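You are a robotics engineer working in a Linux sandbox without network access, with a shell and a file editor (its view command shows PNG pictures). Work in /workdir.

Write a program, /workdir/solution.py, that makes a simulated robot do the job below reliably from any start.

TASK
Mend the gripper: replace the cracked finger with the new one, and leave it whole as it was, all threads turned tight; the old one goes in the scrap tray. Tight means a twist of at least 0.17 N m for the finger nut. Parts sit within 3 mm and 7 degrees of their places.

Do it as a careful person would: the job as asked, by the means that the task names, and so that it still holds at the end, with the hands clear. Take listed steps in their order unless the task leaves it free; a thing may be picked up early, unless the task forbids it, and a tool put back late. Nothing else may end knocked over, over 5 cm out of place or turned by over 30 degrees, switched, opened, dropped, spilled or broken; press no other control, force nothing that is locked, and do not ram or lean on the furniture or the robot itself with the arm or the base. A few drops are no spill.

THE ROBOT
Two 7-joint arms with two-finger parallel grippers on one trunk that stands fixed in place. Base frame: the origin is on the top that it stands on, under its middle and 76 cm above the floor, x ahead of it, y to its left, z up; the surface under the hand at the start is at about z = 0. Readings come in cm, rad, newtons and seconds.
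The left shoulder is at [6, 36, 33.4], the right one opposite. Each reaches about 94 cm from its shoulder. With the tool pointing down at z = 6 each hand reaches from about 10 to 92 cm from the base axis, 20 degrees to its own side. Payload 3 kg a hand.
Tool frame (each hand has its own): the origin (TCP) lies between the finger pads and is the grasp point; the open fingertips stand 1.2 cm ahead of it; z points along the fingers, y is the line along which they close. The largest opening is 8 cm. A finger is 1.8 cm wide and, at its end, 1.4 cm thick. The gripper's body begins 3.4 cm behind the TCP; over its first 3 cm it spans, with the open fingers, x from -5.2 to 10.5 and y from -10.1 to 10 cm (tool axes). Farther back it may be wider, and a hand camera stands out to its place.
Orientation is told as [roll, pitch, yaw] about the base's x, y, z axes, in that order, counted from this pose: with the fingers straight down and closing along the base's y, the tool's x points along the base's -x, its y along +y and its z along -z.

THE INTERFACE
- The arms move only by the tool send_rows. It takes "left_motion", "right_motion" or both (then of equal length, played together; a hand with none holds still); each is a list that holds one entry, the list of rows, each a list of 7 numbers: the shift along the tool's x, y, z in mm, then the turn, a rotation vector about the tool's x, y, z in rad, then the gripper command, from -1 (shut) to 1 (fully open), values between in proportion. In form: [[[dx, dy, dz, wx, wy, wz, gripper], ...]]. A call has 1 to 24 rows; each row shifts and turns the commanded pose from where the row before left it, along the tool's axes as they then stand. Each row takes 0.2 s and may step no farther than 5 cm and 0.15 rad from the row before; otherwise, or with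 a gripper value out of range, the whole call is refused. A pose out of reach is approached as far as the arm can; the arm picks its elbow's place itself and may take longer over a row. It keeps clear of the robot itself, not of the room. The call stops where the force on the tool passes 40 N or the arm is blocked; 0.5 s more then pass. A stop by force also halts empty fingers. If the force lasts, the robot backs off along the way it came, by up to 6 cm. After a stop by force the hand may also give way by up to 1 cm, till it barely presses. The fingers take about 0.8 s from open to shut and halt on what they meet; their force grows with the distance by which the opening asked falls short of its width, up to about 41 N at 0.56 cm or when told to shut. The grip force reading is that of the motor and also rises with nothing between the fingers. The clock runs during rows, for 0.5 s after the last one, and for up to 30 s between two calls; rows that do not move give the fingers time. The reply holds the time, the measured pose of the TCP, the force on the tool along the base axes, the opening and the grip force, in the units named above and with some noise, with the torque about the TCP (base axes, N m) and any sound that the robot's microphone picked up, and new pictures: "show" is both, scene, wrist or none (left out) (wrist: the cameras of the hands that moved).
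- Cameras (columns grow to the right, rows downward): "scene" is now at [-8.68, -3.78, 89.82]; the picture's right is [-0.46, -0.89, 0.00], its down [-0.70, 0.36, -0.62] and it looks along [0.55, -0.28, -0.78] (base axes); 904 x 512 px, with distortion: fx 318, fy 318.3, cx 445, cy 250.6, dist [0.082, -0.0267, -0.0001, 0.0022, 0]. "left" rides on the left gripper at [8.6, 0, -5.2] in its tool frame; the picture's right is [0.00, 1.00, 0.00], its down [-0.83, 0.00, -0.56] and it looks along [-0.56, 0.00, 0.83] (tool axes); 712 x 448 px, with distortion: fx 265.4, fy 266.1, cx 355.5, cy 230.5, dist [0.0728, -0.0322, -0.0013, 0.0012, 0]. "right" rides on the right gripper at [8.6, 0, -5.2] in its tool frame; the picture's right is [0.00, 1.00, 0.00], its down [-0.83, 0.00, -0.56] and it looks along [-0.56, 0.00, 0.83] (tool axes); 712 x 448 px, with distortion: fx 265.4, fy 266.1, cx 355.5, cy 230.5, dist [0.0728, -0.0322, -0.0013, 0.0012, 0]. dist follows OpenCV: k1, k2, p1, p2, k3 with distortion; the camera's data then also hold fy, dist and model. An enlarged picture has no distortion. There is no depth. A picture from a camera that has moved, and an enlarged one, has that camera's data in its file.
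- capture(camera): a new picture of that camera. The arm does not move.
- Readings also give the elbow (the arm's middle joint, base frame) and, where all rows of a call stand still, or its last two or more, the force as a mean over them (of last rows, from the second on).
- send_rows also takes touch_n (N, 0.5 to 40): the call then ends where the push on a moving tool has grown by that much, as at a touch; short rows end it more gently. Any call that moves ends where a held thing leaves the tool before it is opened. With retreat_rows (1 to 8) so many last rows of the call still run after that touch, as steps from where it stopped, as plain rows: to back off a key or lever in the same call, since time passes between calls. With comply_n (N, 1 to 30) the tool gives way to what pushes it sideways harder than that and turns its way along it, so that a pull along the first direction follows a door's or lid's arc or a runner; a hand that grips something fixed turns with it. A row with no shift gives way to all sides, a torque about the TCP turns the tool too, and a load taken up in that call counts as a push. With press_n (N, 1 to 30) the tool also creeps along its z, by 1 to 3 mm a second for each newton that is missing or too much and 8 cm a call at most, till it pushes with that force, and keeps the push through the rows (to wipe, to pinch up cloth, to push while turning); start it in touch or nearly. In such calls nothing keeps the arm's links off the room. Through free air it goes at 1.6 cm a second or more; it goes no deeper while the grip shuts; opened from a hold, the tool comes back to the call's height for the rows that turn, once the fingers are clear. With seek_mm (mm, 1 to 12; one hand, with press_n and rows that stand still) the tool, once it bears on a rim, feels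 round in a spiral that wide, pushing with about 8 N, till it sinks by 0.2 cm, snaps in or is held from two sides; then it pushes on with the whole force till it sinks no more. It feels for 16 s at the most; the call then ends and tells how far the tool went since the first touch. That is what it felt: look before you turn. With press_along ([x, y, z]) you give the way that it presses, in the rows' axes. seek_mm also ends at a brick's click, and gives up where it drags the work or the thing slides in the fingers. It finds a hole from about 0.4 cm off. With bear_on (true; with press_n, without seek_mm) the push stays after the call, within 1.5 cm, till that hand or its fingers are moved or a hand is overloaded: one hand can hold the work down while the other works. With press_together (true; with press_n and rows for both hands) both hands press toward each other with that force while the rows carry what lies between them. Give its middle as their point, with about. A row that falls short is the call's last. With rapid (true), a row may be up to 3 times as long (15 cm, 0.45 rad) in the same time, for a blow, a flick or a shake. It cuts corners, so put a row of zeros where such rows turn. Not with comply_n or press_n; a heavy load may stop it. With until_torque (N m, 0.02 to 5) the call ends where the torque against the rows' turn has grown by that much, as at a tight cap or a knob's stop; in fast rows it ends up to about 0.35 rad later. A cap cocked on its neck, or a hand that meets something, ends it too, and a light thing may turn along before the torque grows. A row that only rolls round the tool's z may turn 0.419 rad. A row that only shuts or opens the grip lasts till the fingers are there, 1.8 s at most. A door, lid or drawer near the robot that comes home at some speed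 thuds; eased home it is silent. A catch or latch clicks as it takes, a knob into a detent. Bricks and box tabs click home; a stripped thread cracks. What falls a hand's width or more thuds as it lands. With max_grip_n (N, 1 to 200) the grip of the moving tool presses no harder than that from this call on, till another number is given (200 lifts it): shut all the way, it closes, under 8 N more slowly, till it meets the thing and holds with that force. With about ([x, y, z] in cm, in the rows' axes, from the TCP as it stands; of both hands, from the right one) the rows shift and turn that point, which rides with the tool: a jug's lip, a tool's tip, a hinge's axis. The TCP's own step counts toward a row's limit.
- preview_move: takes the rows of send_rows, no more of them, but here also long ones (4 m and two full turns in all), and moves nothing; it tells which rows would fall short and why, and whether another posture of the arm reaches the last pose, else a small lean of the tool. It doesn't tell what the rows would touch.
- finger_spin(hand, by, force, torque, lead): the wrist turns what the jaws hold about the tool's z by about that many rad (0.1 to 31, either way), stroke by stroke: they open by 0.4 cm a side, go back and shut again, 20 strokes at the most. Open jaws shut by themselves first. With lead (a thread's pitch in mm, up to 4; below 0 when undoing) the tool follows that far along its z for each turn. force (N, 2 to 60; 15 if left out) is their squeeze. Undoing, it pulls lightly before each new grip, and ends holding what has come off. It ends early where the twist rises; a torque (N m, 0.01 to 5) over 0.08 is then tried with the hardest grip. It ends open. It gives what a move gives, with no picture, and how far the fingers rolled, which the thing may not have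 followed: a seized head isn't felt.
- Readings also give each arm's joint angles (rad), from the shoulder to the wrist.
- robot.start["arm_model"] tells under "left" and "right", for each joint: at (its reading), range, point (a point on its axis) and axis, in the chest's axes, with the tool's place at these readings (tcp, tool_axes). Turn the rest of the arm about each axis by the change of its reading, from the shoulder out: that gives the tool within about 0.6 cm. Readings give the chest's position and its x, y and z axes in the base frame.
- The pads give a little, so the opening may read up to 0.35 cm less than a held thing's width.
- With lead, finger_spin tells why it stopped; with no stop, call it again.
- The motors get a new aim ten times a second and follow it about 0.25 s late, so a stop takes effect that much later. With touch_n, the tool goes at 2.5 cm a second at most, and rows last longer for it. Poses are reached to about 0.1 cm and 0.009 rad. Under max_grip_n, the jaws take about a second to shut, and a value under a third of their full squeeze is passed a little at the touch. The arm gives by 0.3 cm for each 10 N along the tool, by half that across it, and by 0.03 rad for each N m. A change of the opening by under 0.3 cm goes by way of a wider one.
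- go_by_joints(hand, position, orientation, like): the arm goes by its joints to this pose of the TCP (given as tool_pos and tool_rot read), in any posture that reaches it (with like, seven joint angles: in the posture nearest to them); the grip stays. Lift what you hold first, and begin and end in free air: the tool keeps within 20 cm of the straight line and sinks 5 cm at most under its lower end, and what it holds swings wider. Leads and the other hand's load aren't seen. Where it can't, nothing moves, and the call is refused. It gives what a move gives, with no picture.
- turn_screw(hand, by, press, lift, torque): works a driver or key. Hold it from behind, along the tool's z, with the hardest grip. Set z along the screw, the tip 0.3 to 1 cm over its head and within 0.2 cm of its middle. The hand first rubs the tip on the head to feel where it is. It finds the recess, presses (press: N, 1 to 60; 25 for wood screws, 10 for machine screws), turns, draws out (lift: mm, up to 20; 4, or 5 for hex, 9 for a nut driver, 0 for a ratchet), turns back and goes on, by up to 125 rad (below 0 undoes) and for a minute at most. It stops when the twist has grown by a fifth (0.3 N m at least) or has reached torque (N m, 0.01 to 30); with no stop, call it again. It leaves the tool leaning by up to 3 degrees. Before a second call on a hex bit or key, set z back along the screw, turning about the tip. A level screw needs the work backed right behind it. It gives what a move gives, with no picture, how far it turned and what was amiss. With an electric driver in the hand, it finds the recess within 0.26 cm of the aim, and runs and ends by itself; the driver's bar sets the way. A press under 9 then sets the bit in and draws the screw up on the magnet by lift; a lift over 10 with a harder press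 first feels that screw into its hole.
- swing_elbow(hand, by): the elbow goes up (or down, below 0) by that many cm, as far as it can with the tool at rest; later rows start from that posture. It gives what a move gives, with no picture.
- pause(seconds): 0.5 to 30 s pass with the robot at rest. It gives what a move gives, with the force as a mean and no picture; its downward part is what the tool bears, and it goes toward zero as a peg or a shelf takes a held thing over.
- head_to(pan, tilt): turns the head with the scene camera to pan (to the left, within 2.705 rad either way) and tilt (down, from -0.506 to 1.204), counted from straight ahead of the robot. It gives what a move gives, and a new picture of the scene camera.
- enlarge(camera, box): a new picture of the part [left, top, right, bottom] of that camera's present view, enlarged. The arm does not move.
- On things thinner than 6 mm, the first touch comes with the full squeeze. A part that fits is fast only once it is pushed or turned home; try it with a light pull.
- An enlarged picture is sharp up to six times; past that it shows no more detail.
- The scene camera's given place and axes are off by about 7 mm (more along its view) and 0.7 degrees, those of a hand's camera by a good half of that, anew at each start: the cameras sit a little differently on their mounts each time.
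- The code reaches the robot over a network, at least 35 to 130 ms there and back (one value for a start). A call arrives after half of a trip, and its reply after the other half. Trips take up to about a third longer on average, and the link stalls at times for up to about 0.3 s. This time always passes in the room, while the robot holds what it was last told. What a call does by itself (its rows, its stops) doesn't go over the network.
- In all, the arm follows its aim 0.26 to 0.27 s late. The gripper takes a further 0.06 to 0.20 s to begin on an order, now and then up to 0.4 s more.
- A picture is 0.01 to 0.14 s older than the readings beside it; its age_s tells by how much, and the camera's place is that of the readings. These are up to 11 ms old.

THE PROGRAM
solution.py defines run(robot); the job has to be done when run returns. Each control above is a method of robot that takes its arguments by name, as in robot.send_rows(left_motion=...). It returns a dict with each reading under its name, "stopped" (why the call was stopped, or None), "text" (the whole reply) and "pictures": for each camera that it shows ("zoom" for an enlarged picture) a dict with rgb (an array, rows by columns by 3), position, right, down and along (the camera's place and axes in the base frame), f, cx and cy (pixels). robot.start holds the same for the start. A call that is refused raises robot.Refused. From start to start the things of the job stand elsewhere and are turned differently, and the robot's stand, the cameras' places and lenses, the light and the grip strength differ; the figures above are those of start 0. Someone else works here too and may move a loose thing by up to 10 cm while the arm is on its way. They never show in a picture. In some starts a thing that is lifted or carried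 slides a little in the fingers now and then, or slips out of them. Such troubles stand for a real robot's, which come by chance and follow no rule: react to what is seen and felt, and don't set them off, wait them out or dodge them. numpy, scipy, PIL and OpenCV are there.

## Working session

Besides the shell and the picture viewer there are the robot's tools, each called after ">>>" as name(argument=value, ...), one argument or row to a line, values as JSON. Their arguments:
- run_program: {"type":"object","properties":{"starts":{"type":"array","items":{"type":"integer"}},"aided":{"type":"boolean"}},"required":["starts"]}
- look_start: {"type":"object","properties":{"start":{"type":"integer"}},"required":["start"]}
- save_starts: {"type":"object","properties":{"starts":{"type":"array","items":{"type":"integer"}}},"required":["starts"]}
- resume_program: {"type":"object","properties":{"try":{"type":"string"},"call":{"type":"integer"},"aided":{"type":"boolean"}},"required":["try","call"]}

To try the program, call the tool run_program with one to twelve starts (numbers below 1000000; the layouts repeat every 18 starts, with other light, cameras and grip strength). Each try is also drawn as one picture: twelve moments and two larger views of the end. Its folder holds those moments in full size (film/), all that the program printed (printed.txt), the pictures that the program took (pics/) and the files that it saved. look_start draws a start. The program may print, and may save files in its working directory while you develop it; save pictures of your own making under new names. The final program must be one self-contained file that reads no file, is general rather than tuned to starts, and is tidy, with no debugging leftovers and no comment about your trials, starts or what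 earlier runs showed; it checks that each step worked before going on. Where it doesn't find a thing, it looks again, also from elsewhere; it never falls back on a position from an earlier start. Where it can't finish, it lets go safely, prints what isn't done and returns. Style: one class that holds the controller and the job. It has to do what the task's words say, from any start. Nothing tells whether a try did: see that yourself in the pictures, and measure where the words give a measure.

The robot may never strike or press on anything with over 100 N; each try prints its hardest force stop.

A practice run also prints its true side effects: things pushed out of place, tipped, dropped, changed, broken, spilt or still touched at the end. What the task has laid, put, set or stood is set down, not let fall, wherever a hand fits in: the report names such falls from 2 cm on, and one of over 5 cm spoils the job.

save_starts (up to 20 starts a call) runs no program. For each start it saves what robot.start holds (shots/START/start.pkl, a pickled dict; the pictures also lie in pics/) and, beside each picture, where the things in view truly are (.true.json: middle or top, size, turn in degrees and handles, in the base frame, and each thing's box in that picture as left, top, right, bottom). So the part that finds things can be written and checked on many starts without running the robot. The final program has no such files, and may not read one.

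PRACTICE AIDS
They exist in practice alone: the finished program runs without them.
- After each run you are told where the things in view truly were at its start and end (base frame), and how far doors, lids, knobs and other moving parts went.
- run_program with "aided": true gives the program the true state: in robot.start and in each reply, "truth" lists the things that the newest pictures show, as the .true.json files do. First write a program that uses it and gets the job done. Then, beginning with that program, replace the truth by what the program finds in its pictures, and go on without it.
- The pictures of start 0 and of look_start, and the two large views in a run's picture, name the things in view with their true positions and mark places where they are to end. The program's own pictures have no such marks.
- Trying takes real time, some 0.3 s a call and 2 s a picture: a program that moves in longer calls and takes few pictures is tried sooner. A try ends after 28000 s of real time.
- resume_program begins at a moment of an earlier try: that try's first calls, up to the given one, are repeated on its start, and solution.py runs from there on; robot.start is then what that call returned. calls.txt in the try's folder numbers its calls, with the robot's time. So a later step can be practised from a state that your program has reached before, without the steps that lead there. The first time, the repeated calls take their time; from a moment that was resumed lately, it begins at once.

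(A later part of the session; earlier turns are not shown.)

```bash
        return seen[..., :2] / np.maximum(seen[..., 2:], 0.5) * view.f + view.centre

    @staticmethod
    def rays(view, pixels):
        """Directions through the pixels, scaled to a depth of one."""
        return np.c_[(pixels - view.centre) / view.f, np.ones(len(pixels))] @ view.camera[:3, :3].T

    def sample(self, view, image, points):
        pixels = self.project(view, points).astype(np.float32)
        return cv2.remap(image.astype(np.float32), pixels[..., 0], pixels[..., 1], cv2.INTER_LINEAR)

    @staticmethod
    def meets(origin, rays, planes, depth):
        """Which rays enter a solid before that depth."""
        slope = rays @ planes[:, :3].T
        reach = -(planes[:, :3] @ origin + planes[:, 3] + 0.01) / np.where(slope == 0, 1e-9, slope)
        enter, leave = np.where(slope < 0, reach, 0).max(1), np.where(slope >= 0, reach, np.inf).min(1)
        return (enter < leave) & (enter < depth)

    def edges(self, view, pixels, normals, colour, reach):
        """Seeks, along each normal, the edge where the colour ends. Gives its place and whether there is one."""
        offsets = np.arange(-reach - 4, reach + 4.01, 0.5)
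        lines = (pixels[:, None] + offsets[:, None] * normals[:, None]).astype(np.float32)

        def along(image):
            return cv2.remap(image.astype(np.float32), lines[..., 0], lines[..., 1], cv2.INTER_LINEAR,
                             borderMode=cv2.BORDER_REPLICATE)

        rgb = along(view.rgb)
        slope = norm(gaussian_filter1d(rgb, 2.0, axis=1, order=1), axis=2)
        if colour == "steel":
            ends = 0.6 + 0.4 * (rgb[:, :-16].sum(2) < rgb[:, 16:].sum(2))
        else:
            fits = along(view.colours[colour])
            ends = np.clip(fits[:, :-16] - fits[:, 16:], 0, 1)
        before, here, after = slope[:, 7:-9], slope[:, 8:-8], slope[:, 9:-7]
        peak = (here >= before) & (here > after)
        best = (np.sqrt(here) * ends * peak * (1 - 0.5 * (offsets[8:-8] / reach) ** 2)).argmax(1)
        at = np.arange(len(pixels)), best
        offset = offsets[best + 8] + 0.25 * (before - after)[at] / np.minimum((before - 2 * here + after)[at], -1e-6)
        return pixels + normals * offset[:, None], (ends[at] > 0.4) & peak[at] & (here[at] > 2)

    def outline(self, view, solids, others, reach):
        """Pairs points on the visible outline of the solids with edges in the picture."""
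        everything = solids + others + view.jaws
        planes = [planes_of(corners) for corners, _ in everything]
        eye, size, rows, first = view.camera[:3, 3], np.array(view.rgb.shape[1::-1]), [np.zeros((0, 9))], 0
        for k, (corners, colour) in enumerate(solids):
            first += len(corners)
            if colour is None:
                continue
            flat = self.project(view, corners)
            start = cv2.convexHull(flat.astype(np.float32), returnPoints=False)[:, 0]
            end = np.roll(start, -1)
            lengths = norm(flat[end] - flat[start], axis=1)
            marks = np.r_[0, np.cumsum(lengths)]
            way = np.arange(2.5, min(marks[-1], 5000), 5)
            side = np.searchsorted(marks, way) - 1
            i, j, share = start[side], end[side], (way - marks[side]) / lengths[side]
            points = corners[i] + (corners[j] - corners[i]) * share[:, None]
            pixels, depth = self.project(view, points), (points - eye) @ view.camera[:3, 2]
            normals = (flat[j] - flat[i])[:, ::-1] * (1, -1) / lengths[side, None]
            normals *= np.sign(((pixels - flat.mean(0)) * normals).sum(1))[:, None]
            free = (pixels > 3).all(1) & (pixels < size - 4).all(1)
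            outside, inside = self.rays(view, pixels + 3 * normals), self.rays(view, pixels - 3 * normals)
            for m, (_, other) in enumerate(everything):
                if m != k and free.any():
                    free &= ~self.meets(eye, outside, planes[m], np.inf if other == colour else depth - 0.3)
                    free &= ~self.meets(eye, inside, planes[m], depth - 0.3)
            if free.any():
                found, valid = self.edges(view, pixels[free], normals[free], colour, reach)
                base = first - len(corners)
                rows.append(np.c_[i[free] + base, j[free] + base, share[free], found, normals[free], valid,
                                  np.full(len(valid), k)])
        rows = np.vstack(rows)
        return Record(i=rows[:, 0].astype(int), j=rows[:, 1].astype(int), share=rows[:, 2:3], found=rows[:, 3:5],
                      normals=rows[:, 5:7], valid=rows[:, 7] > 0, solid=rows[:, 8].astype(int))

    def misfit(self, view, solids, pairs):
        corners = corners_of(solids)
        points = corners[pairs.i] + (corners[pairs.j] - corners[pairs.i]) * pairs.share
        return ((self.project(view, points) - pairs.found) * pairs.normals).sum(1)

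    def solve(self, views, pairs, model, x, spread, scale):
        def residuals(x):
            errors = np.concatenate([self.misfit(v, model(x, v), p)[p.valid] for v, p in zip(views, pairs)])
            return np.r_[np.sign(errors) * scale * np.sqrt(np.log1p((errors / scale) ** 2)), x / spread]

        return least_squares(residuals, x, x_scale=np.minimum(spread, 1), max_nfev=12).x

    def fit(self, views, model, spread, others=(), reaches=(25, 12, 6, 4), x=None):
        """The parameters, expected within their spread of zero, that lay model(x, view) on the pictures' edges."""
        spread = np.array(spread, float)
        x = np.zeros(len(spread)) if x is None else x
        for reach in reaches:
            pairs = [self.outline(view, model(x, view), list(others), reach) for view in views]
            x = self.solve(views, pairs, model, x, spread, max(0.7, reach / 6))
        return x

    def support(self, views, solids, others):
        """The share of the solids' visible outline that the pictures bear out."""
        good = total = 0
        for view in views:
            pairs = self.outline(view, solids, others, 5)
            slack = max(2.0, 0.05 * view.f / norm(corners_of(solids).mean(0) - view.camera[:3, 3]))
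            good += (pairs.valid & (abs(self.misfit(view, solids, pairs)) < slack)).sum()
            total += len(pairs.valid)
        return good / max(total, 25)

    def paint(self, view, solids, shape, colour=None):
        """Where the solids show that colour, or without one where they show at all."""
        mask = np.zeros(shape, np.uint8)
        depths = [(corners - view.camera[:3, 3]) @ view.camera[:3, 2] for corners, _ in solids]
        for k in np.argsort([-depth.mean() for depth in depths]):
            if depths[k].min() > 0.5:
                hull = cv2.convexHull((self.project(view, solids[k][0]) * 16).astype(np.int32))
                cv2.fillConvexPoly(mask, hull, int(colour is None or solids[k][1] == colour), shift=4)
        return mask > 0

    def cutout(self, view, part, middle, radius):
        """A small copy of the picture round a point: where it has the part's colour, and where the part could show."""
        colour, eye = part.kind.colour, view.camera[:3, 3]
        scale = 48 / (radius * view.f / ((middle - eye) @ view.camera[:3, 2]))
        offset = 48 - self.project(view, middle) * scale
        cut = Record(camera=view.camera, f=view.f * scale, centre=view.centre * scale + offset)
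        shrink = np.c_[np.eye(2) * scale, offset]
        cut.seen = cv2.warpAffine(view.colours[colour], shrink, (96, 96)) > 0.5
        hiding = [(corners, other) for corners, other in self.solids([part]) + view.jaws
                  if other == colour or (corners[:, 2].max() > middle[2] + 1
                                         and norm(corners.mean(0) - eye) < norm(middle - eye))]
        cut.open = ((cv2.warpAffine(np.ones(view.rgb.shape[:2], np.uint8), shrink, (96, 96)) > 0)
                    & (cv2.dilate(self.paint(cut, hiding, (96, 96)).astype(np.uint8), np.ones((3, 3))) == 0))
        cut.seen &= cut.open
        return cut

    def likeness(self, cut, part, pose):
        """How well the part at that pose covers what shows of its colour (0 to 1), and its drawn shape."""
        drawn = self.paint(cut, placed(pose, part.kind.solids), (96, 96), part.kind.colour)
        shown = drawn & cut.open
        return (shown & cut.seen).sum() / max((shown | cut.seen).sum(), 0.5 * drawn.sum(), 1), shown

    # ------------------------------------------------------------ finding things

    @staticmethod
    def resting(kind, rest, at, yaw):
        """The pose of a part that lies with the direction rest downward, its middle over the point at."""
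        down = np.array(rest) / norm(rest)
        axis = np.cross(down, (0, 0, -1)) if abs(down[2]) < 0.999 else np.array([0, 1.0, 0])
        pose = frame(yaw=yaw) @ nudge((0, 0, 0), axis / norm(axis) * np.arccos(-down[2]))
        middle, bottom = apply(pose, kind.middle), apply(pose, corners_of(kind.solids))[:, 2].min()
        return shifted(pose, (at[0] - middle[0], at[1] - middle[1], at[2] - bottom))

    def sightings(self, view, part, level):
        """Poses of a loose part that explain patches of its colour, as (likeness, pose), best first."""
        kind, eye, found = part.kind, view.camera[:3, 3], []
        size = norm(corners_of(kind.solids) - kind.middle, axis=1).max()
        known = self.paint(view, [s for s in self.solids([part]) if s[1] == kind.colour] + view.jaws, view.rgb.shape[:2])
        mask = (view.colours[kind.colour] > 0.5) & (cv2.dilate(known.astype(np.uint8), np.ones((7, 7))) == 0)
        mask = cv2.morphologyEx(mask.astype(np.uint8), cv2.MORPH_OPEN, np.ones((3, 3)))
        _, _, stats, centres = cv2.connectedComponentsWithStats(mask)
        for area, ray in zip(stats[1:, cv2.CC_STAT_AREA], self.rays(view, centres[1:])):
            depth = (level + 1.2 - eye[2]) / min(ray[2], -0.1)
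            if not 0.25 < area * (depth / view.f / size) ** 2 < 4:
                continue
            middle = eye + ray * depth
            cut = self.cutout(view, part, middle, 1.5 * size)
            if cut.seen.sum() < 30:
                continue
            target = self.rays(cut, np.argwhere(cut.seen).mean(0)[None, ::-1])[0]

            def centred(rest, yaw):
                pose = self.resting(kind, rest, (middle[0], middle[1], level), yaw)
                for _ in range(2):
                    shown = self.likeness(cut, part, pose)[1]
                    if shown.any():
                        drawn = self.rays(cut, np.argwhere(shown).mean(0)[None, ::-1])[0]
                        pose = shifted(pose, (target / target[2] - drawn / drawn[2]) * (middle[2] - eye[2]))
                return self.likeness(cut, part, pose)[0], pose, yaw

            for rest in kind.rests:
                best = max((centred(rest, yaw) for yaw in np.arange(24) * np.pi / 12), key=lambda c: c[0])
                best = max((centred(rest, best[2] + turn) for turn in np.linspace(-0.16, 0.16, 9)), key=lambda c: c[0])
                found.append(best[:2])
        return sorted(found, key=lambda c: -c[0])

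    def refine(self, views, part, pose, freedom=0.02):
        """Fits a loose part to the edges in the pictures; freedom is how far its height and tilt may give."""
        pivot, others = frame(apply(pose, part.kind.middle)), self.solids([part])
        x = self.fit(views, lambda x, _: placed(adjusted(pose, pivot, x), part.kind.solids),
                     [1, 1, freedom, freedom / 8, freedom / 8, 0.3], others)
        pose = adjusted(pose, pivot, x)
        support = self.support(views, placed(pose, part.kind.solids), others)
        self.log("   refine", part.name, self.pp(pose), "moved", x.round(2), "support", round(support, 2))  #D
        self.draw(views[-1], placed(pose, part.kind.solids), "refine")  #D
        return pose, support

    def looking(self, target, yaw, lean, distance, across=(0, 0)):
        """The tool pose that shows a point from that distance, off the picture's middle by across."""
        pose = frame(yaw=yaw, pitch=lean) @ FINGERS_DOWN
        camera, ray = pose @ self.mount, np.r_[across, 1]
        return shifted(pose, target - camera[:3, 3] - camera[:3, :3] @ ray / norm(ray) * distance)

    def look_down(self, x, y, height):
        """Holds the camera high over a point, or as near to it as the arm reaches, looking straight down."""
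        target = np.array([x, y, 0.0])
        for _ in range(12):
            pose = self.looking(target, self.azimuth(target), np.arcsin(-self.mount[0, 2]), height)
            if self.posture(pose)[1] > 0.15:
                break
            target[:2] += 0.06 * (self.shoulder - target)[:2]
        self.travel(self.above(pose, 0))

    def close_views(self, part, pose):
        """Two pictures of a loose part from different sides."""
        target, views, walls = apply(pose, part.kind.middle), [], self.walls(aloft=True)
        blocks = [planes_of(corners) for corners, _ in self.solids([part, self.tray])]
        corners, points, yaw = apply(pose, corners_of(part.kind.solids)), self.hand_points(), self.angles(self.aim)[0]
        options = []
        for heading in np.linspace(*self.yaw_range(target), 12):
            for lean, distance in ((0.15, 20), (0.3, 26), (0.5, 24), (0, 30)):
                tool = self.looking(target, heading, lean, distance, (0, -0.1))
                eye = (tool @ self.mount)[:3, 3]
                if self.room(tool, points, walls) > 1 and self.posture(tool)[1] > 0.15:
                    hidden = np.any([self.meets(eye, corners - eye, planes, 0.97) for planes in blocks], 0).mean()
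                    options.append((4 * hidden + distance / 20 + lean + 0.1 * abs(heading - yaw), eye - target, tool))
        for _ in range(2):
            if options:
                _, sight, tool = min(options, key=lambda o: o[0])
                options = [o for o in options if norm(o[1] / norm(o[1]) - sight / norm(sight)) > 0.45]
                self.travel(tool)
                views.append(self.picture(corners, 30))
        return views

    def search(self, part):
        """Looks for a loose part from above, first where it was last, then all over the board and round it."""
        spots = [(self.gripper @ frame((x, y, 0)))[:2, 3] for x, y in ((8, -4), (22, -6), (-16, -4), (0, -16), (10, 10))]
        if part.pose is not None:
            spots.insert(0, part.pose[:2, 3])
        part.state = "lost"
        for x, y in spots:
            self.look_down(x, y, 42)
            view = self.picture(box(x - 26, x + 26, y - 26, y + 26, 0, 0))
            seen = self.sightings(view, part, self.level())
            self.log("  search", part.name, [(round(s, 2), self.pp(p)) for s, p in seen[:3]])  #D
            for likeness, pose in seen[:1]:
                if likeness > 0.45 and self.confirm(part, pose):
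                    return
        raise RuntimeError(f"the {part.name} is nowhere to be seen")

    def confirm(self, part, pose):
        """Takes a close look at what seems to be the part."""
        views = self.close_views(part, pose)
        guesses = [guess for view in views for likeness, guess in self.sightings(view, part, self.level())[:2]
                   if likeness > 0.45]
        fits = [self.refine(views, part, guess, 0.3 if len(views) > 1 else 0.02) for guess in guesses]
        pose, support = max(fits, key=lambda f: f[1], default=(None, 0))
        if support > 0.5:
            part.pose, part.state = pose, "loose"
        return support > 0.5

    def place_gripper(self, pose):
        for part in self.parts:
            if part.state == "mounted":
                part.pose = pose @ (part.seat if part.pose is None else inv(self.gripper) @ part.pose)
        self.gripper = pose

    def spot_gripper(self, view):
        """The level pose at which the colours of the mounted parts fit a picture from above best."""
        cell, eye = 0.4, view.camera[:3, 3]
        grid = np.stack(np.meshgrid(*[np.arange(-100, 101) * cell] * 2, [0]), -1)[:, :, 0] + eye * (1, 1, 0)
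        height = BOARD_THICKNESS + GRIPPER_HEIGHT if self.gripper is None else self.gripper[2, 3]
        marks = {}
        for part in self.parts:
            for mark in apply(part.seat, part.kind.marks) if part.state == "mounted" else ():
                colour = part.kind.colour
                image = 1 - view.colours["blue"] if colour == "beige" else view.colours[colour]
                layer = cv2.blur(self.sample(view, image, grid + (0, 0, height + mark[2])), (3, 3))
                marks.setdefault(colour, []).append((mark * (1, 1, 0), layer))
        best = (0, None)
        for yaw in np.arange(120) * np.pi / 60:
            score = np.prod([np.mean([np.roll(layer, -(apply(frame(yaw=yaw), mark)[1::-1] / cell).round().astype(int), (0, 1))
                                      for mark, layer in group], 0) for group in marks.values()], 0)
            score = cv2.GaussianBlur(score, (0, 0), 1)
            if score.max() > best[0]:
                best = score.max(), frame(grid[np.unravel_index(score.argmax(), score.shape)] + (0, 0, height), yaw)
        self.log("  spot_gripper", round(best[0], 2), best[1] is not None and self.pp(best[1]))  #D
        return best[1] if best[0] > 0.12 else None

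    def assembly(self, pose):
        """The mounted parts on a gripper at that pose. The cracked finger stands out too little to be fitted."""
        return [(corners, None if part is self.old else colour) for part in self.parts if part.state == "mounted"
                for corners, colour in placed(pose @ part.seat, part.kind.solids)]

    def find_gripper(self):
        """Looks over the right arm's side of the table, from several places if need be. Gives the wide picture."""
        for out, aside in ((47, 8), (45, 28), (42, -10), (30, 10), (60, 14)):
            self.look_down(self.shoulder[0] + out, self.shoulder[1] + aside, 52)
            wide = self.picture()
            guess = self.spot_gripper(wide)
            if guess is None:
                continue
            view = self.picture(corners_of(self.assembly(guess)), 20)
            x = self.fit([view], lambda x, _: self.assembly(guess @ frame(x[:3], x[3])), [2, 2, 0.3, 0.2])
            pose = guess @ frame(x[:3], x[3])
            support = self.support([view], self.assembly(pose), [])
            self.log("  gripper", self.pp(pose), round(support, 2)); self.draw(view, self.assembly(pose), "gripper")  #D
            if support > 0.4:
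                self.place_gripper(pose)
                return wide
        raise RuntimeError("the gripper is nowhere to be seen")

    def find_board(self, view):
        """Outlines the even grey patch round the gripper, and keeps the hand away from what stands behind it."""
        cell = 0.5
        grid = apply(self.gripper, np.stack(np.meshgrid(*[np.arange(-90, 91) * cell] * 2, [-GRIPPER_HEIGHT]), -1)[:, :, 0])
        grey, light = self.sample(view, view.colours["grey"], grid) > 0.5, self.sample(view, view.rgb[..., 1], grid)
        distance = norm(grid[..., :2] - self.gripper[:2, 3], axis=2)
        ring = grey & (distance > 8) & (distance < 14)
        even = grey & (light > 0.72 * np.median(light[ring]))
        _, labels = cv2.connectedComponents(cv2.morphologyEx(even.astype(np.uint8), cv2.MORPH_OPEN, np.ones((5, 5))))
        patch = labels == np.bincount(labels[ring & (labels > 0)]).argmax()
        self.board = cv2.boxPoints(cv2.minAreaRect(grid[patch][:, :2].astype(np.float32)))
        side = -np.sign(apply(inv(self.gripper), (0, 0, 0))[1]) * -1
        rim = (apply(inv(self.gripper), np.c_[self.board, np.zeros(4)])[:, 1] * side).max()
        stand = np.vstack([box(-45, 45, rim + 1.5, rim + 50, 0, 0), box(-45, 45, rim + 8.5, rim + 50, 27, 27)])
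        self.keep_out = [apply(raised(self.gripper, -GRIPPER_HEIGHT), stand * (1, side, 1))]
        self.log("  board", apply(inv(self.gripper), np.c_[self.board, np.zeros(4)])[:, :2].round(1).tolist(), side)  #D

    def calibrate(self):
        """Measures how the camera sits on the hand, from views of the gripper that differ in every way."""
        start, middle, views, pairs = self.gripper, apply(self.gripper, (0, 0, 3)), [], []
        for turn, lean, distance, across in ((-1.8, 0.55, 30, (0.55, -0.1)), (-1.8, 0.25, 28, (-0.55, -0.3)),
                                             (-0.3, 0, 22, (0, -0.25)), (1.3, 0, 23, (0.3, -0.35)),
                                             (1.3, 0.7, 30, (-0.3, -0.1)), (2.3, 0.15, 22, (0, -0.25))):
            pose = self.above(self.looking(middle, np.mean(self.yaw_range(middle)) + turn, lean, distance, across), 0, 2)
            if self.posture(pose)[1] < 0.1:
                continue
            self.travel(pose)
            view = self.picture(corners_of(self.assembly(start)), 18)
            x = self.fit([view], lambda x, _: self.assembly(start @ nudge(x[:3], x[3:])), [1, 1, 1, 0.02, 0.02, 0.05],
                         reaches=(50, 30, 15, 8))
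            views.append(view)
            pairs.append(self.outline(view, self.assembly(start @ nudge(x[:3], x[3:])), [], 6))
        mounted = [part for part in self.parts if part.state == "mounted"]

        def poses(x):
            gripper = start @ frame(x[6:9], x[9])
            return [gripper @ part.seat @ nudge((a, b, 0), (0, 0, c)) for part, (a, b, c) in zip(mounted, x[10:].reshape(-1, 3))]

        def model(x, view):
            back = view.camera @ inv(view.nominal @ nudge(x[:3], x[3:6]))
            return [(corners, None if part is self.old else colour) for part, pose in zip(mounted, poses(x))
                    for corners, colour in placed(back @ pose, part.kind.solids)]

        spread = np.r_[[0.5] * 3, [0.02] * 3, 3, 3, 3, 0.3, np.ravel([self.play(part)[[0, 1, 3]] for part in mounted])]
        x = self.solve(views, pairs, model, np.zeros(len(spread)), spread, 3)
        x = self.fit(views, model, spread, reaches=(6, 4), x=x)
        self.mount_error, self.gripper = nudge(x[:3], x[3:6]), start @ frame(x[6:9], x[9])
        for part, pose in zip(mounted, poses(x)):
            part.pose = pose
        for view in views:
            view.camera = view.nominal @ self.mount_error
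        support = self.support(views, model(x, views[0]), [])
        self.log("calibrated", len(views), x[:6].round(4), self.pp(self.gripper), round(support, 2), x[10:].round(2))  #D
        if len(views) < 4 or support < 0.45:
            self.mount_error = np.eye(4)
            raise RuntimeError("the pictures of the gripper do not agree")

    @staticmethod
    def play(part):
        """How far a mounted part may sit off its seat: along x, y and z, and turned."""
        return np.array([0.004, 0.004, 0.02, 1e-4] if part.kind is NUT else [0.03, 0.03, 0.02, 0.01])

    def inspect(self, side=1, fresh=None):
        """Measures one side of the gripper from three directions. Tells whether the part fresh is where expected."""
        middle = apply(self.gripper, (side * STUD_X, 0, 0))
        yaws = np.mean(self.yaw_range(middle)) + np.array([-2.1, 0, 2.1])
        if self.angles(self.aim)[0] > yaws[1]:
            yaws = yaws[::-1]
        self.travel(frame(middle + (0, 0, 11.5), yaws[0]) @ FINGERS_DOWN, 8)
        views = []
        for yaw in yaws:
            self.roll(self.angles(self.aim)[0] - yaw)
            views.append(self.picture(apply(self.gripper, box(3.2, 8.6, -3.6, 3.6, 0, 5.9) * (side, 1, 1)), 6))
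        shown = [p for p in self.parts if p.state == "mounted" and p.seat[0, 3] * side > 0]
        pivot, studs = self.gripper @ frame((side * STUD_X, 0, 0)), placed(self.gripper, self.studs(side))

        def poses(x):
            change = pivot @ frame(x[:3], x[3]) @ inv(pivot)
            return change, [change @ self.gripper @ raised(part.seat, (inv(self.gripper) @ part.pose)[2, 3] - part.seat[2, 3])
                            @ nudge(own[:3], (0, 0, own[3])) for part, own in zip(shown, x[4:].reshape(-1, 4))]

        def model(x, _):
            change, found = poses(x)
            return placed(change, studs) + [(corners, None if part is self.old else colour) for part, pose in zip(shown, found)
                                            for corners, colour in placed(pose, part.kind.solids)]

        others = [s for p in self.parts if p.state in ("mounted", "loose") and not any(p is q for q in shown)
                  for s in placed(p.pose, p.kind.solids)]
        spread = np.r_[0.3, 0.3, 0.02, 0.02, np.ravel([self.play(p) * ((4, 4, 10, 2) if p is fresh else 1) for p in shown])]
        x = self.fit(views, model, spread, others, reaches=(20, 12, 6, 4))
        support = self.support(views, model(x, None), others)
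        self.log("  inspect", side, x[:4].round(3), "support", round(support, 2), x[4:].round(2))  #D
        self.draw(views[1], model(x, None), "inspect")  #D
        if support < 0.4 and fresh is None:
            raise RuntimeError("the gripper does not look as expected")
        change, found = poses(x)
        if support >= 0.4:
            self.place_gripper(change @ self.gripper)
            for part, pose in zip(shown, found):
                part.pose = pose
        if fresh is not None:
            support = self.support(views, placed(fresh.pose, fresh.kind.solids), self.solids([fresh]))
            self.log("   fresh", fresh.name, self.pp(inv(self.gripper @ fresh.seat) @ fresh.pose), round(support, 2))  #D
        return support > 0.45

    def find_tray(self, view):
        seen = self.sightings(view, self.tray, self.level())
        self.log("  tray", [(round(s, 2), self.pp(p)) for s, p in seen[:2]])  #D
        if seen and seen[0][0] > 0.7:
            self.tray.pose, self.tray.state = seen[0][1], "loose"
        return bool(seen) and seen[0][0] > 0.7

    def survey(self):
        """Finds the gripper, the board, the tray and the new finger."""
        self.find_board(self.find_gripper())
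        self.calibrate()
        middle = self.board.mean(0)
        for x, y in (middle, *(self.board + middle) / 2):
            self.look_down(x, y, 48)
            if self.find_tray(self.picture(np.c_[self.board, np.zeros(4)])):
                break
        else:
            raise RuntimeError("the scrap tray is nowhere to be seen")
        self.search(self.new)

    def measure_hold(self, part):
        """Looks how the part sits in the jaws, where it may have slid."""
        kind = part.kind
        view = self.picture(apply(self.tool() @ part.hold, corners_of(kind.solids)), 22)
        if part is self.old:
            return
        others, pivot = self.solids(), frame((0, 0, 0.4))
        cut = self.cutout(view, part, apply(view.tool @ part.hold, kind.middle),
                          1.4 * norm(corners_of(kind.solids) - kind.middle, axis=1).max())
        slides = [adjusted(part.hold, pivot, (x, 0, z, 0, turn, 0)) for x in np.linspace(-0.9, 0.9, 7)
                  for z in np.linspace(-0.3, 1.2, 6) for turn in np.linspace(-0.6, 0.6, 9)]
        best = (0, None)
        for guess in (part.hold, max(slides, key=lambda hold: self.likeness(cut, part, view.tool @ hold)[0])):
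            x = self.fit([view], lambda x, _: placed(view.tool @ adjusted(guess, pivot, x), kind.solids),
                         [0.3, 0.1, 0.3, 0.02, 0.1, 0.03], others)
            hold = adjusted(guess, pivot, x)
            support = self.support([view], placed(view.tool @ hold, kind.solids), others)
            self.log("   hold", part.name, self.pp(hold @ part.grasp.pose), "support", round(support, 2), "w", self.now["right_grip_width"])  #D
            if support > best[0] + 0.03:
                best = support, hold
            if support > 0.8:
                break
        if best[0] > 0.4:
            part.hold = best[1]
        self.draw(view, placed(view.tool @ part.hold, kind.solids), "hold")  #D

    # ------------------------------------------------------------ picking and placing

    def upright(self, part):
        return any((part.pose @ turn)[2, 2] > 0.95 for turn in part.kind.turns)

    def seats(self, part):
        """The poses in which a part can be put on its studs."""
        seat = raised(self.gripper @ part.seat, THREAD_LENGTH * (part.kind is NUT))
        return [(0, seat @ turn) for turn in part.kind.turns]

    def free_spots(self, part):
        """Poses on the board to set a part down in: away from its rim and from other things, near the work."""
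        work, spots = apply(self.gripper, (STUD_X, 0, 0))[:2], []
        size = norm((corners_of(part.kind.solids) - part.kind.middle)[:, :2], axis=1).max()
        shapes = [cv2.convexHull(corners[:, :2].astype(np.float32)) for corners, _ in self.solids([part])]
        for x in np.arange(-36, 36, 2.0):
            for y in np.arange(-24, 24, 2.0):
                at = apply(self.gripper, (x, y, -GRIPPER_HEIGHT))
                rim = cv2.pointPolygonTest(self.board, tuple(at[:2]), True) - size
                gap = min(-cv2.pointPolygonTest(shape, tuple(at[:2]), True) for shape in shapes) - size
                housing = -cv2.pointPolygonTest(shapes[0], tuple(at[:2]), True)
                if rim > 1 and gap > 2.5 and housing > 6:
                    spots.append((0.02 * norm(at[:2] - work) + 0.08 * max(0, 6 - rim) + 0.1 * max(0, 6 - gap)
                                  + 0.15 * max(0, 12.5 - housing), at))
        spots = sorted(spots, key=lambda spot: spot[0])[:24]
        return [(cost, self.resting(part.kind, part.kind.rests[0], at, yaw))
                for cost, at in spots for yaw in yaw_of(self.gripper) + np.arange(8) * np.pi / 4]

    def tray_spots(self, part):
        return [(0.3 * abs(y), self.resting(part.kind, part.kind.rests[0], apply(self.tray.pose, (0, y, TRAY_FLOOR)),
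                                            yaw_of(self.tray.pose) + k * np.pi / 2))
                for y in (0, -2, 2) for k in range(4)]

    def easiest(self, options, hold, opening, walls, yaw):
        """Of (cost, pose of the part), the one that suits the hand best with this hold, and what it costs."""
        ranked = []
        for cost, pose in options:
            tool = pose @ inv(hold)
            if tool[2, 2] < -0.4:
                ranked.append((cost + 0.08 * abs(self.angles(tool)[0] - yaw), np.arccos(min(1, -tool[2, 2])), pose))
        best = (np.inf, None)
        for cost, lean, pose in sorted(ranked, key=lambda r: r[0] + r[1]):
            if cost + lean >= best[0]:
                break
            best = min(best, (cost + self.strain(pose @ inv(hold), opening, walls), pose), key=lambda b: b[0])
        return best

    def plan(self, part, goals):
        """The best grasp that suits both the part as it lies and one of the goals, or None."""
        walls, best, yaw = self.walls([part]), (np.inf, None, None), self.angles(self.aim)[0]
        poses = [(0, part.pose @ turn) for turn in part.kind.turns]
        for grasp in sorted(part.kind.grasps, key=lambda g: g.cost):
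            if 2 * grasp.cost < best[0]:
                cost, pose = self.easiest(poses, inv(grasp.pose), grasp.opening, walls, yaw)
                if cost + grasp.cost < best[0]:
                    cost += grasp.cost + self.easiest(goals, inv(grasp.pose), grasp.opening, walls,
                                                      self.angles(pose @ grasp.pose)[0])[0]
                    best = min(best, (cost, grasp, pose), key=lambda b: b[0])
        if best[1] is not None:
            part.pose = best[2]
            self.log("  plan", part.name, round(best[0], 2), "grasp", self.pp(best[1].pose @ FINGERS_DOWN), "tool", self.pp(part.pose @ best[1].pose @ FINGERS_DOWN))  #D
        return best[1]

    def take(self, part, grasp):
        """Shuts the jaws on a part and checks that it is between them."""
        width = self.shut_jaws(part.kind.force)
        self.log("   shut", part.name, width, self.now["right_gripper_force"], self.now["right_ft_force"])  #D
        if abs(width - grasp.width + 0.05) > 0.35:
            self.open_jaws(grasp.opening)
            if part.state == "loose":
                part.state = "lost"
            raise RuntimeError(f"the jaws missed the {part.name}")
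        part.state, part.grasp, part.hold, self.held = "held", grasp, inv(grasp.pose), part

    def pick(self, part, grasp):
        self.travel(self.above(part.pose @ grasp.pose, 3, opening=grasp.opening), grasp.opening)
        mounted = part.state == "mounted"
        if not mounted:
            view = self.picture(apply(part.pose, corners_of(part.kind.solids)), 25)
            pose, support = self.refine([view], part, part.pose)
            if support < 0.45:
                part.state = "lost"
                raise RuntimeError(f"the {part.name} is no longer where it was")
            part.pose = pose
        if not self.approach(part.pose @ grasp.pose, tolerance=0.05 if mounted else 0.1):
            part.state = "mounted" if mounted else "lost"
            raise RuntimeError(f"the hand met something on its way to the {part.name}")
        self.take(part, grasp)
        if mounted and not self.move(raised(self.aim, STUD_TOP - part.seat[2, 3] + 0.5), step=0.3, touch_n=6):
            self.move(part.pose @ grasp.pose, step=0.3, touch_n=6)
            self.release(part, "mounted")
            raise RuntimeError(f"the {part.name} sticks on its studs")

    def release(self, part, state):
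        """Opens the jaws and takes them up, clear of the part."""
        part.pose, part.state, self.held = self.tool() @ part.hold, state, None
        self.open_jaws(part.grasp.opening)
        self.move(self.above(self.aim, 3), step=2)

    def carry(self, part, goals):
        """Takes the held part over the goal that suits its hold. Gives that goal, or None if there is none."""
        goal = None
        for _ in range(3):
            chosen = self.easiest(goals, part.hold, part.grasp.opening, self.walls(), self.angles(self.aim)[0])[1]
            if chosen is None:
                return None
            if goal is not None and np.allclose(chosen, goal):
                break
            goal = chosen
            self.travel(self.above(goal @ inv(part.hold), 3, 1.5))
            self.measure_hold(part)
        self.log("  carry", part.name, "goal", self.pp(goal), "tool", self.pp(goal @ inv(part.hold) @ FINGERS_DOWN))  #D
        return goal

    def set_down(self, part, goals):
        """Lowers the held part till the surface takes it."""
        goal = self.carry(part, goals)
        if goal is None:
            raise RuntimeError(f"there is no room to set the {part.name} down")
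        tool = goal @ inv(part.hold)
        self.travel(self.above(tool, 3))
        if self.move(raised(tool, 0.7), step=0.5, touch_n=3):
            self.move(raised(tool, -1.3), step=0.12, touch_n=2.5)
        height = self.tool()[2, 3] - tool[2, 3]
        self.log("   set down", part.name, round(height, 2), self.now["right_ft_force"])  #D
        if not -1.15 < height < (1.6 if part is self.old else 0.8):
            self.move(self.above(self.aim, 3))
            raise RuntimeError(f"the {part.name} found no footing")
        self.release(part, "loose")
        part.pose = raised(part.pose, goal[2, 3] - part.pose[2, 3])
        view = self.picture(apply(part.pose, corners_of(part.kind.solids)), 25)
        if part is not self.old:
            pose, support = self.refine([view], part, part.pose)
            part.pose, part.state = (pose, "loose") if support > 0.45 else (part.pose, "lost")

    def slide_on(self, part):
        """Puts the held part on its studs, trying slightly other places where it does not go on."""
        for attempt, (x, y) in enumerate(((0, 0), (0, 0), (0.1, 0), (-0.1, 0), (0, 0.1), (0, -0.1), (0.12, 0.12), (-0.12, -0.12))):
            goal = self.carry(part, self.seats(part))
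            if goal is None:
                break
            tool = shifted(goal, self.gripper[:3, :3] @ (x, y, 0)) @ inv(part.hold)
            depth = self.gripper[2, 3] + STUD_TOP - apply(goal, corners_of(part.kind.solids))[:, 2].min()
            self.travel(self.above(tool, 3))
            if self.approach(raised(tool, depth + 0.25), apply(part.hold, part.kind.middle) * (part.kind is not NEW_FINGER)
                             + part.hold[:3, 3] * (part.kind is NEW_FINGER), 0.03):
                for _ in range(4):
                    self.move(raised(self.aim, tool[2, 3] - 0.3 - self.tool()[2, 3]), step=0.15, touch_n=4)
                    left = self.tool()[2, 3] - tool[2, 3]
                    self.log("   slide_on", part.name, attempt, "left", round(left, 2), "of", round(depth, 2), self.now["right_ft_force"], (self.tool() - tool)[:2, 3].round(2))  #D
                    if left < 0.2 or left > depth - 0.3:
                        break
                if left < min(0.5, depth - 0.3):
                    self.release(part, "mounted")
                    part.pose = raised(self.gripper @ part.seat, THREAD_LENGTH * (part.kind is NUT))
                    return
            self.move(raised(self.aim, depth + 1), step=0.5)
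        self.set_down(part, self.free_spots(part))
        self.inspect()
        raise RuntimeError(f"the {part.name} does not go on its studs")

    # ------------------------------------------------------------ the nuts

    def hand_to_nut(self, nut, yaw):
        """Brings the open jaws down round the head of a mounted nut."""
        nut.pose = frame(nut.pose[:3, 3], yaw)
        tool = nut.pose @ NUT.grasps[0].pose
        self.travel(self.above(tool, 3, opening=NUT_OPENING), NUT_OPENING)
        if not self.approach(tool):
            raise RuntimeError("the hand met something on its way to a nut")
        return tool

    def grip_nut(self, force):
        if abs(self.shut_jaws(force) - NUT.grasps[0].width) > 0.25:
            self.open_jaws(NUT_OPENING)
            raise RuntimeError("the jaws missed a nut")

    def regrip(self, angle, tool):
        """Opens, rolls back and centres the jaws on the nut again."""
        self.opening = self.jaw_order = NUT_OPENING
        self.move()
        self.roll(angle)
        error = tool[:3, 3] - self.tool()[:3, 3]
        if norm(error) > 0.1:
            self.move(shifted(self.aim, 0.6 * error))

    def unscrew(self, nut):
        """Undoes a nut stroke by stroke, and ends holding it."""
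        low, high = self.yaw_range(nut.pose[:3, 3])
        tool, lead = self.hand_to_nut(nut, low), (high - low) / (2 * np.pi) * THREAD_PITCH
        rise = (inv(self.gripper) @ nut.pose)[2, 3] - NUT_SEAT
        for stroke in range(16):
            self.grip_nut(200 if stroke in (0, 12) else NUT.force)
            self.roll(low - high, -lead)
            self.log("   stroke", stroke, (self.tool() - tool)[:3, 3].round(2), self.now["right_ft_force"], self.now["right_ft_torque"], self.now["right_grip_width"])  #D
            if rise + lead < THREAD_LENGTH + 0.05:
                tool = raised(tool, lead)
            rise += lead
            if rise > THREAD_LENGTH and self.move(raised(self.aim, 1.0), step=0.25, touch_n=4):
                nut.state, nut.grasp, nut.hold, self.held = "held", NUT.grasps[0], inv(NUT.grasps[0].pose), nut
                return
            self.regrip(high - low, tool)
        raise RuntimeError("a nut does not come off")

    def run_down(self, nut):
        """Turns a nut down with a light grip till it bears on the clamp bar."""
        low, high = self.yaw_range(nut.pose[:3, 3])
        tool, seat = self.hand_to_nut(nut, high), (self.gripper @ nut.seat @ NUT.grasps[0].pose)[2, 3]
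        for stroke in range(14):
            self.grip_nut(20)
            free = self.roll(high - low, 0.1, until_torque=0.1)
            turned = high - self.angles(self.tool())[0]
            self.log("   stroke", stroke, round(turned, 2), (self.tool() - tool)[:3, 3].round(2), self.now["right_ft_force"], self.now["right_ft_torque"], self.now["right_grip_width"])  #D
            tool = raised(tool, -min(turned / (2 * np.pi) * THREAD_PITCH, tool[2, 3] - seat))
            if not free and turned < 1.2 and tool[2, 3] < seat + 0.2:
                break
            self.regrip(-turned, tool)
        self.open_jaws(NUT_OPENING)
        self.move(self.above(self.aim, 3))
        nut.pose = self.gripper @ nut.seat
        if not self.inspect(fresh=nut) or (inv(self.gripper) @ nut.pose)[2, 3] > NUT_SEAT + 0.15:
            raise RuntimeError("a nut has not gone down its thread")

    def tighten(self, nut):
        """Turns a nut on in short steps till the twist that it resists with is well over the one asked for."""
        tool = self.hand_to_nut(nut, np.mean(self.yaw_range(nut.pose[:3, 3])) + 0.8)
        for force in (TIGHTENING_GRIP, TIGHTENING_GRIP, 200, 200):
            self.grip_nut(force)
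            twists = []
            for _ in range(16):
                self.roll(0.08)
                twists.append(self.now["right_ft_torque"][2])
            twist = np.convolve(twists, np.ones(3) / 3, "valid").max()
            self.log("   tighten", force, self.now["right_gripper_force"], round(twist, 2), twists, self.now["right_ft_force"])  #D
            if twist > 1.4 * TIGHT and np.mean(twists[8:]) > TIGHT:
                self.open_jaws(NUT_OPENING)
                self.move(self.above(self.aim, 3))
                return
            self.regrip(-16 * 0.08, tool)
        raise RuntimeError("a nut does not come tight")

    # ------------------------------------------------------------ the job

    def take_off(self, part):
        """Takes a part off the gripper and sets it down: the cracked finger in the tray, all else on the board."""
        spots = self.tray_spots if part is self.old else self.free_spots
        if part.state == "lost":
            self.search(part)
        if part.state == "mounted":
            self.inspect()
            if part.kind is NUT:
                self.unscrew(part)
            else:
                grasp = self.plan(part, spots(part))
                if grasp is None:
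                    raise RuntimeError(f"the hand cannot get at the {part.name}")
                self.pick(part, grasp)
        if part.state == "held":
            self.set_down(part, spots(part))
        if part.state == "lost":
            self.search(part)

    def put_on(self, part):
        """Fetches a part, by way of a free spot if it lies awkwardly, and puts it on its studs."""
        if part.state == "loose":
            self.inspect()
        for _ in range(4):
            if part.state == "lost":
                self.search(part)
            if part.state != "loose":
                break
            grasp = self.plan(part, self.seats(part))
            if grasp is not None:
                self.pick(part, grasp)
                break
            grasp = self.plan(part, self.free_spots(part))
            if grasp is None:
                raise RuntimeError(f"the hand cannot get at the {part.name}")
            self.pick(part, grasp)
            self.set_down(part, self.free_spots(part))
        if part.state == "held":
            self.slide_on(part)
        if part.state != "mounted" or not self.inspect(fresh=part):
            part.state = "lost"
            raise RuntimeError(f"the {part.name} is not on its studs")

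    def fasten(self):
        for side, nuts in ((1, self.nuts), (-1, self.far_nuts)):
            self.inspect(side)
            for nut in nuts:
                self.tighten(nut)

    def make_room(self):
        """Takes the left hand out of the way and gives the right arm an upright elbow."""
        start, park = self.tool("left"), self.shoulder * (1, -1, 1) + (39, -6, 9)
        shift = start[:3, :3].T @ (park - start[:3, 3])
        lift = start[:3, :3].T @ (0, 0, max(0, park[2] - start[2, 3]))
        rows = []
        for leg in (lift, shift - lift):
            count = int(norm(leg) // 4) + 1
            rows += [[*map(float, leg * 10 / count), 0, 0, 0, 1]] * count
        self.now = self.robot.send_rows(left_motion=[rows])
        if self.now["stopped"]:
            raise RuntimeError("the left arm was stopped on its way")
        self.move(raised(self.aim, max(0, 40 - self.aim[2, 3])))
        self.go_by_joints(self.aim)

    def back_off(self):
        """Gets the hand up into free air after a step has failed."""
        if not self.held and self.jaw_order == 0:
            self.open_jaws(min(8, self.now["right_grip_width"] + 1))
        self.move(self.above(self.aim, 1), step=1, touch_n=10)

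    def run(self):
        steps = [("move the left arm aside", self.make_room), ("find the gripper, the tray and the new finger", self.survey)]
        steps += [(f"take off the {part.name}", self.take_off, part) for part in (*self.nuts, self.bar, self.old)]
        steps += [(f"put on the {part.name}", self.put_on, part) for part in (self.new, self.bar)]
        for nut in self.nuts:
            steps += [("put on a finger nut", self.put_on, nut), ("screw it down", self.run_down, nut)]
        steps += [("tighten the nuts", self.fasten)]
        failures = 0
        while steps and failures < 5:
            name, step, *arguments = steps[0]
            self.log("STEP", name)  #D
            try:
                if failures:
                    self.back_off()
                step(*arguments)
                steps, failures = steps[1:], 0
            except (RuntimeError, self.robot.Refused) as trouble:
                print(f"While trying to {name}: {trouble}.")
                self.log("TROUBLE", name, trouble)  #D
                failures += 1
        self.withdraw()
        print("Not done: " + "; ".join(step[0] for step in steps) + "." if steps else "The gripper is mended.")

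    def withdraw(self):
        """Sets down whatever the hand still holds and takes the hand clear."""
        for _ in range(3):
            try:
                self.back_off()
                if self.held:
                    self.set_down(self.held, self.free_spots(self.held))
                self.move(self.above(self.aim, 0, room=12))
                if self.gripper is not None: self.look_down(*self.gripper[:2, 3], 45); self.picture()  #D
                return
            except (RuntimeError, self.robot.Refused) as trouble:
                print(f"While taking the hand clear: {trouble}.")


def run(robot):
    GripperRepair(robot).run()
EOF
cat > dev/build.py <<'EOF'
import sys
src=open('/workdir/dev/sol.py').read()
if len(sys.argv)>1 and sys.argv[1]=='final':
    src=''.join(l for l in src.splitlines(True) if not l.rstrip().endswith('#D'))
open('/workdir/solution.py','w').write(src)
compile(src,'solution.py','exec'); print(len(src.splitlines()),'lines')
EOF
python3 dev/build.py
```

```text
1284 lines
```

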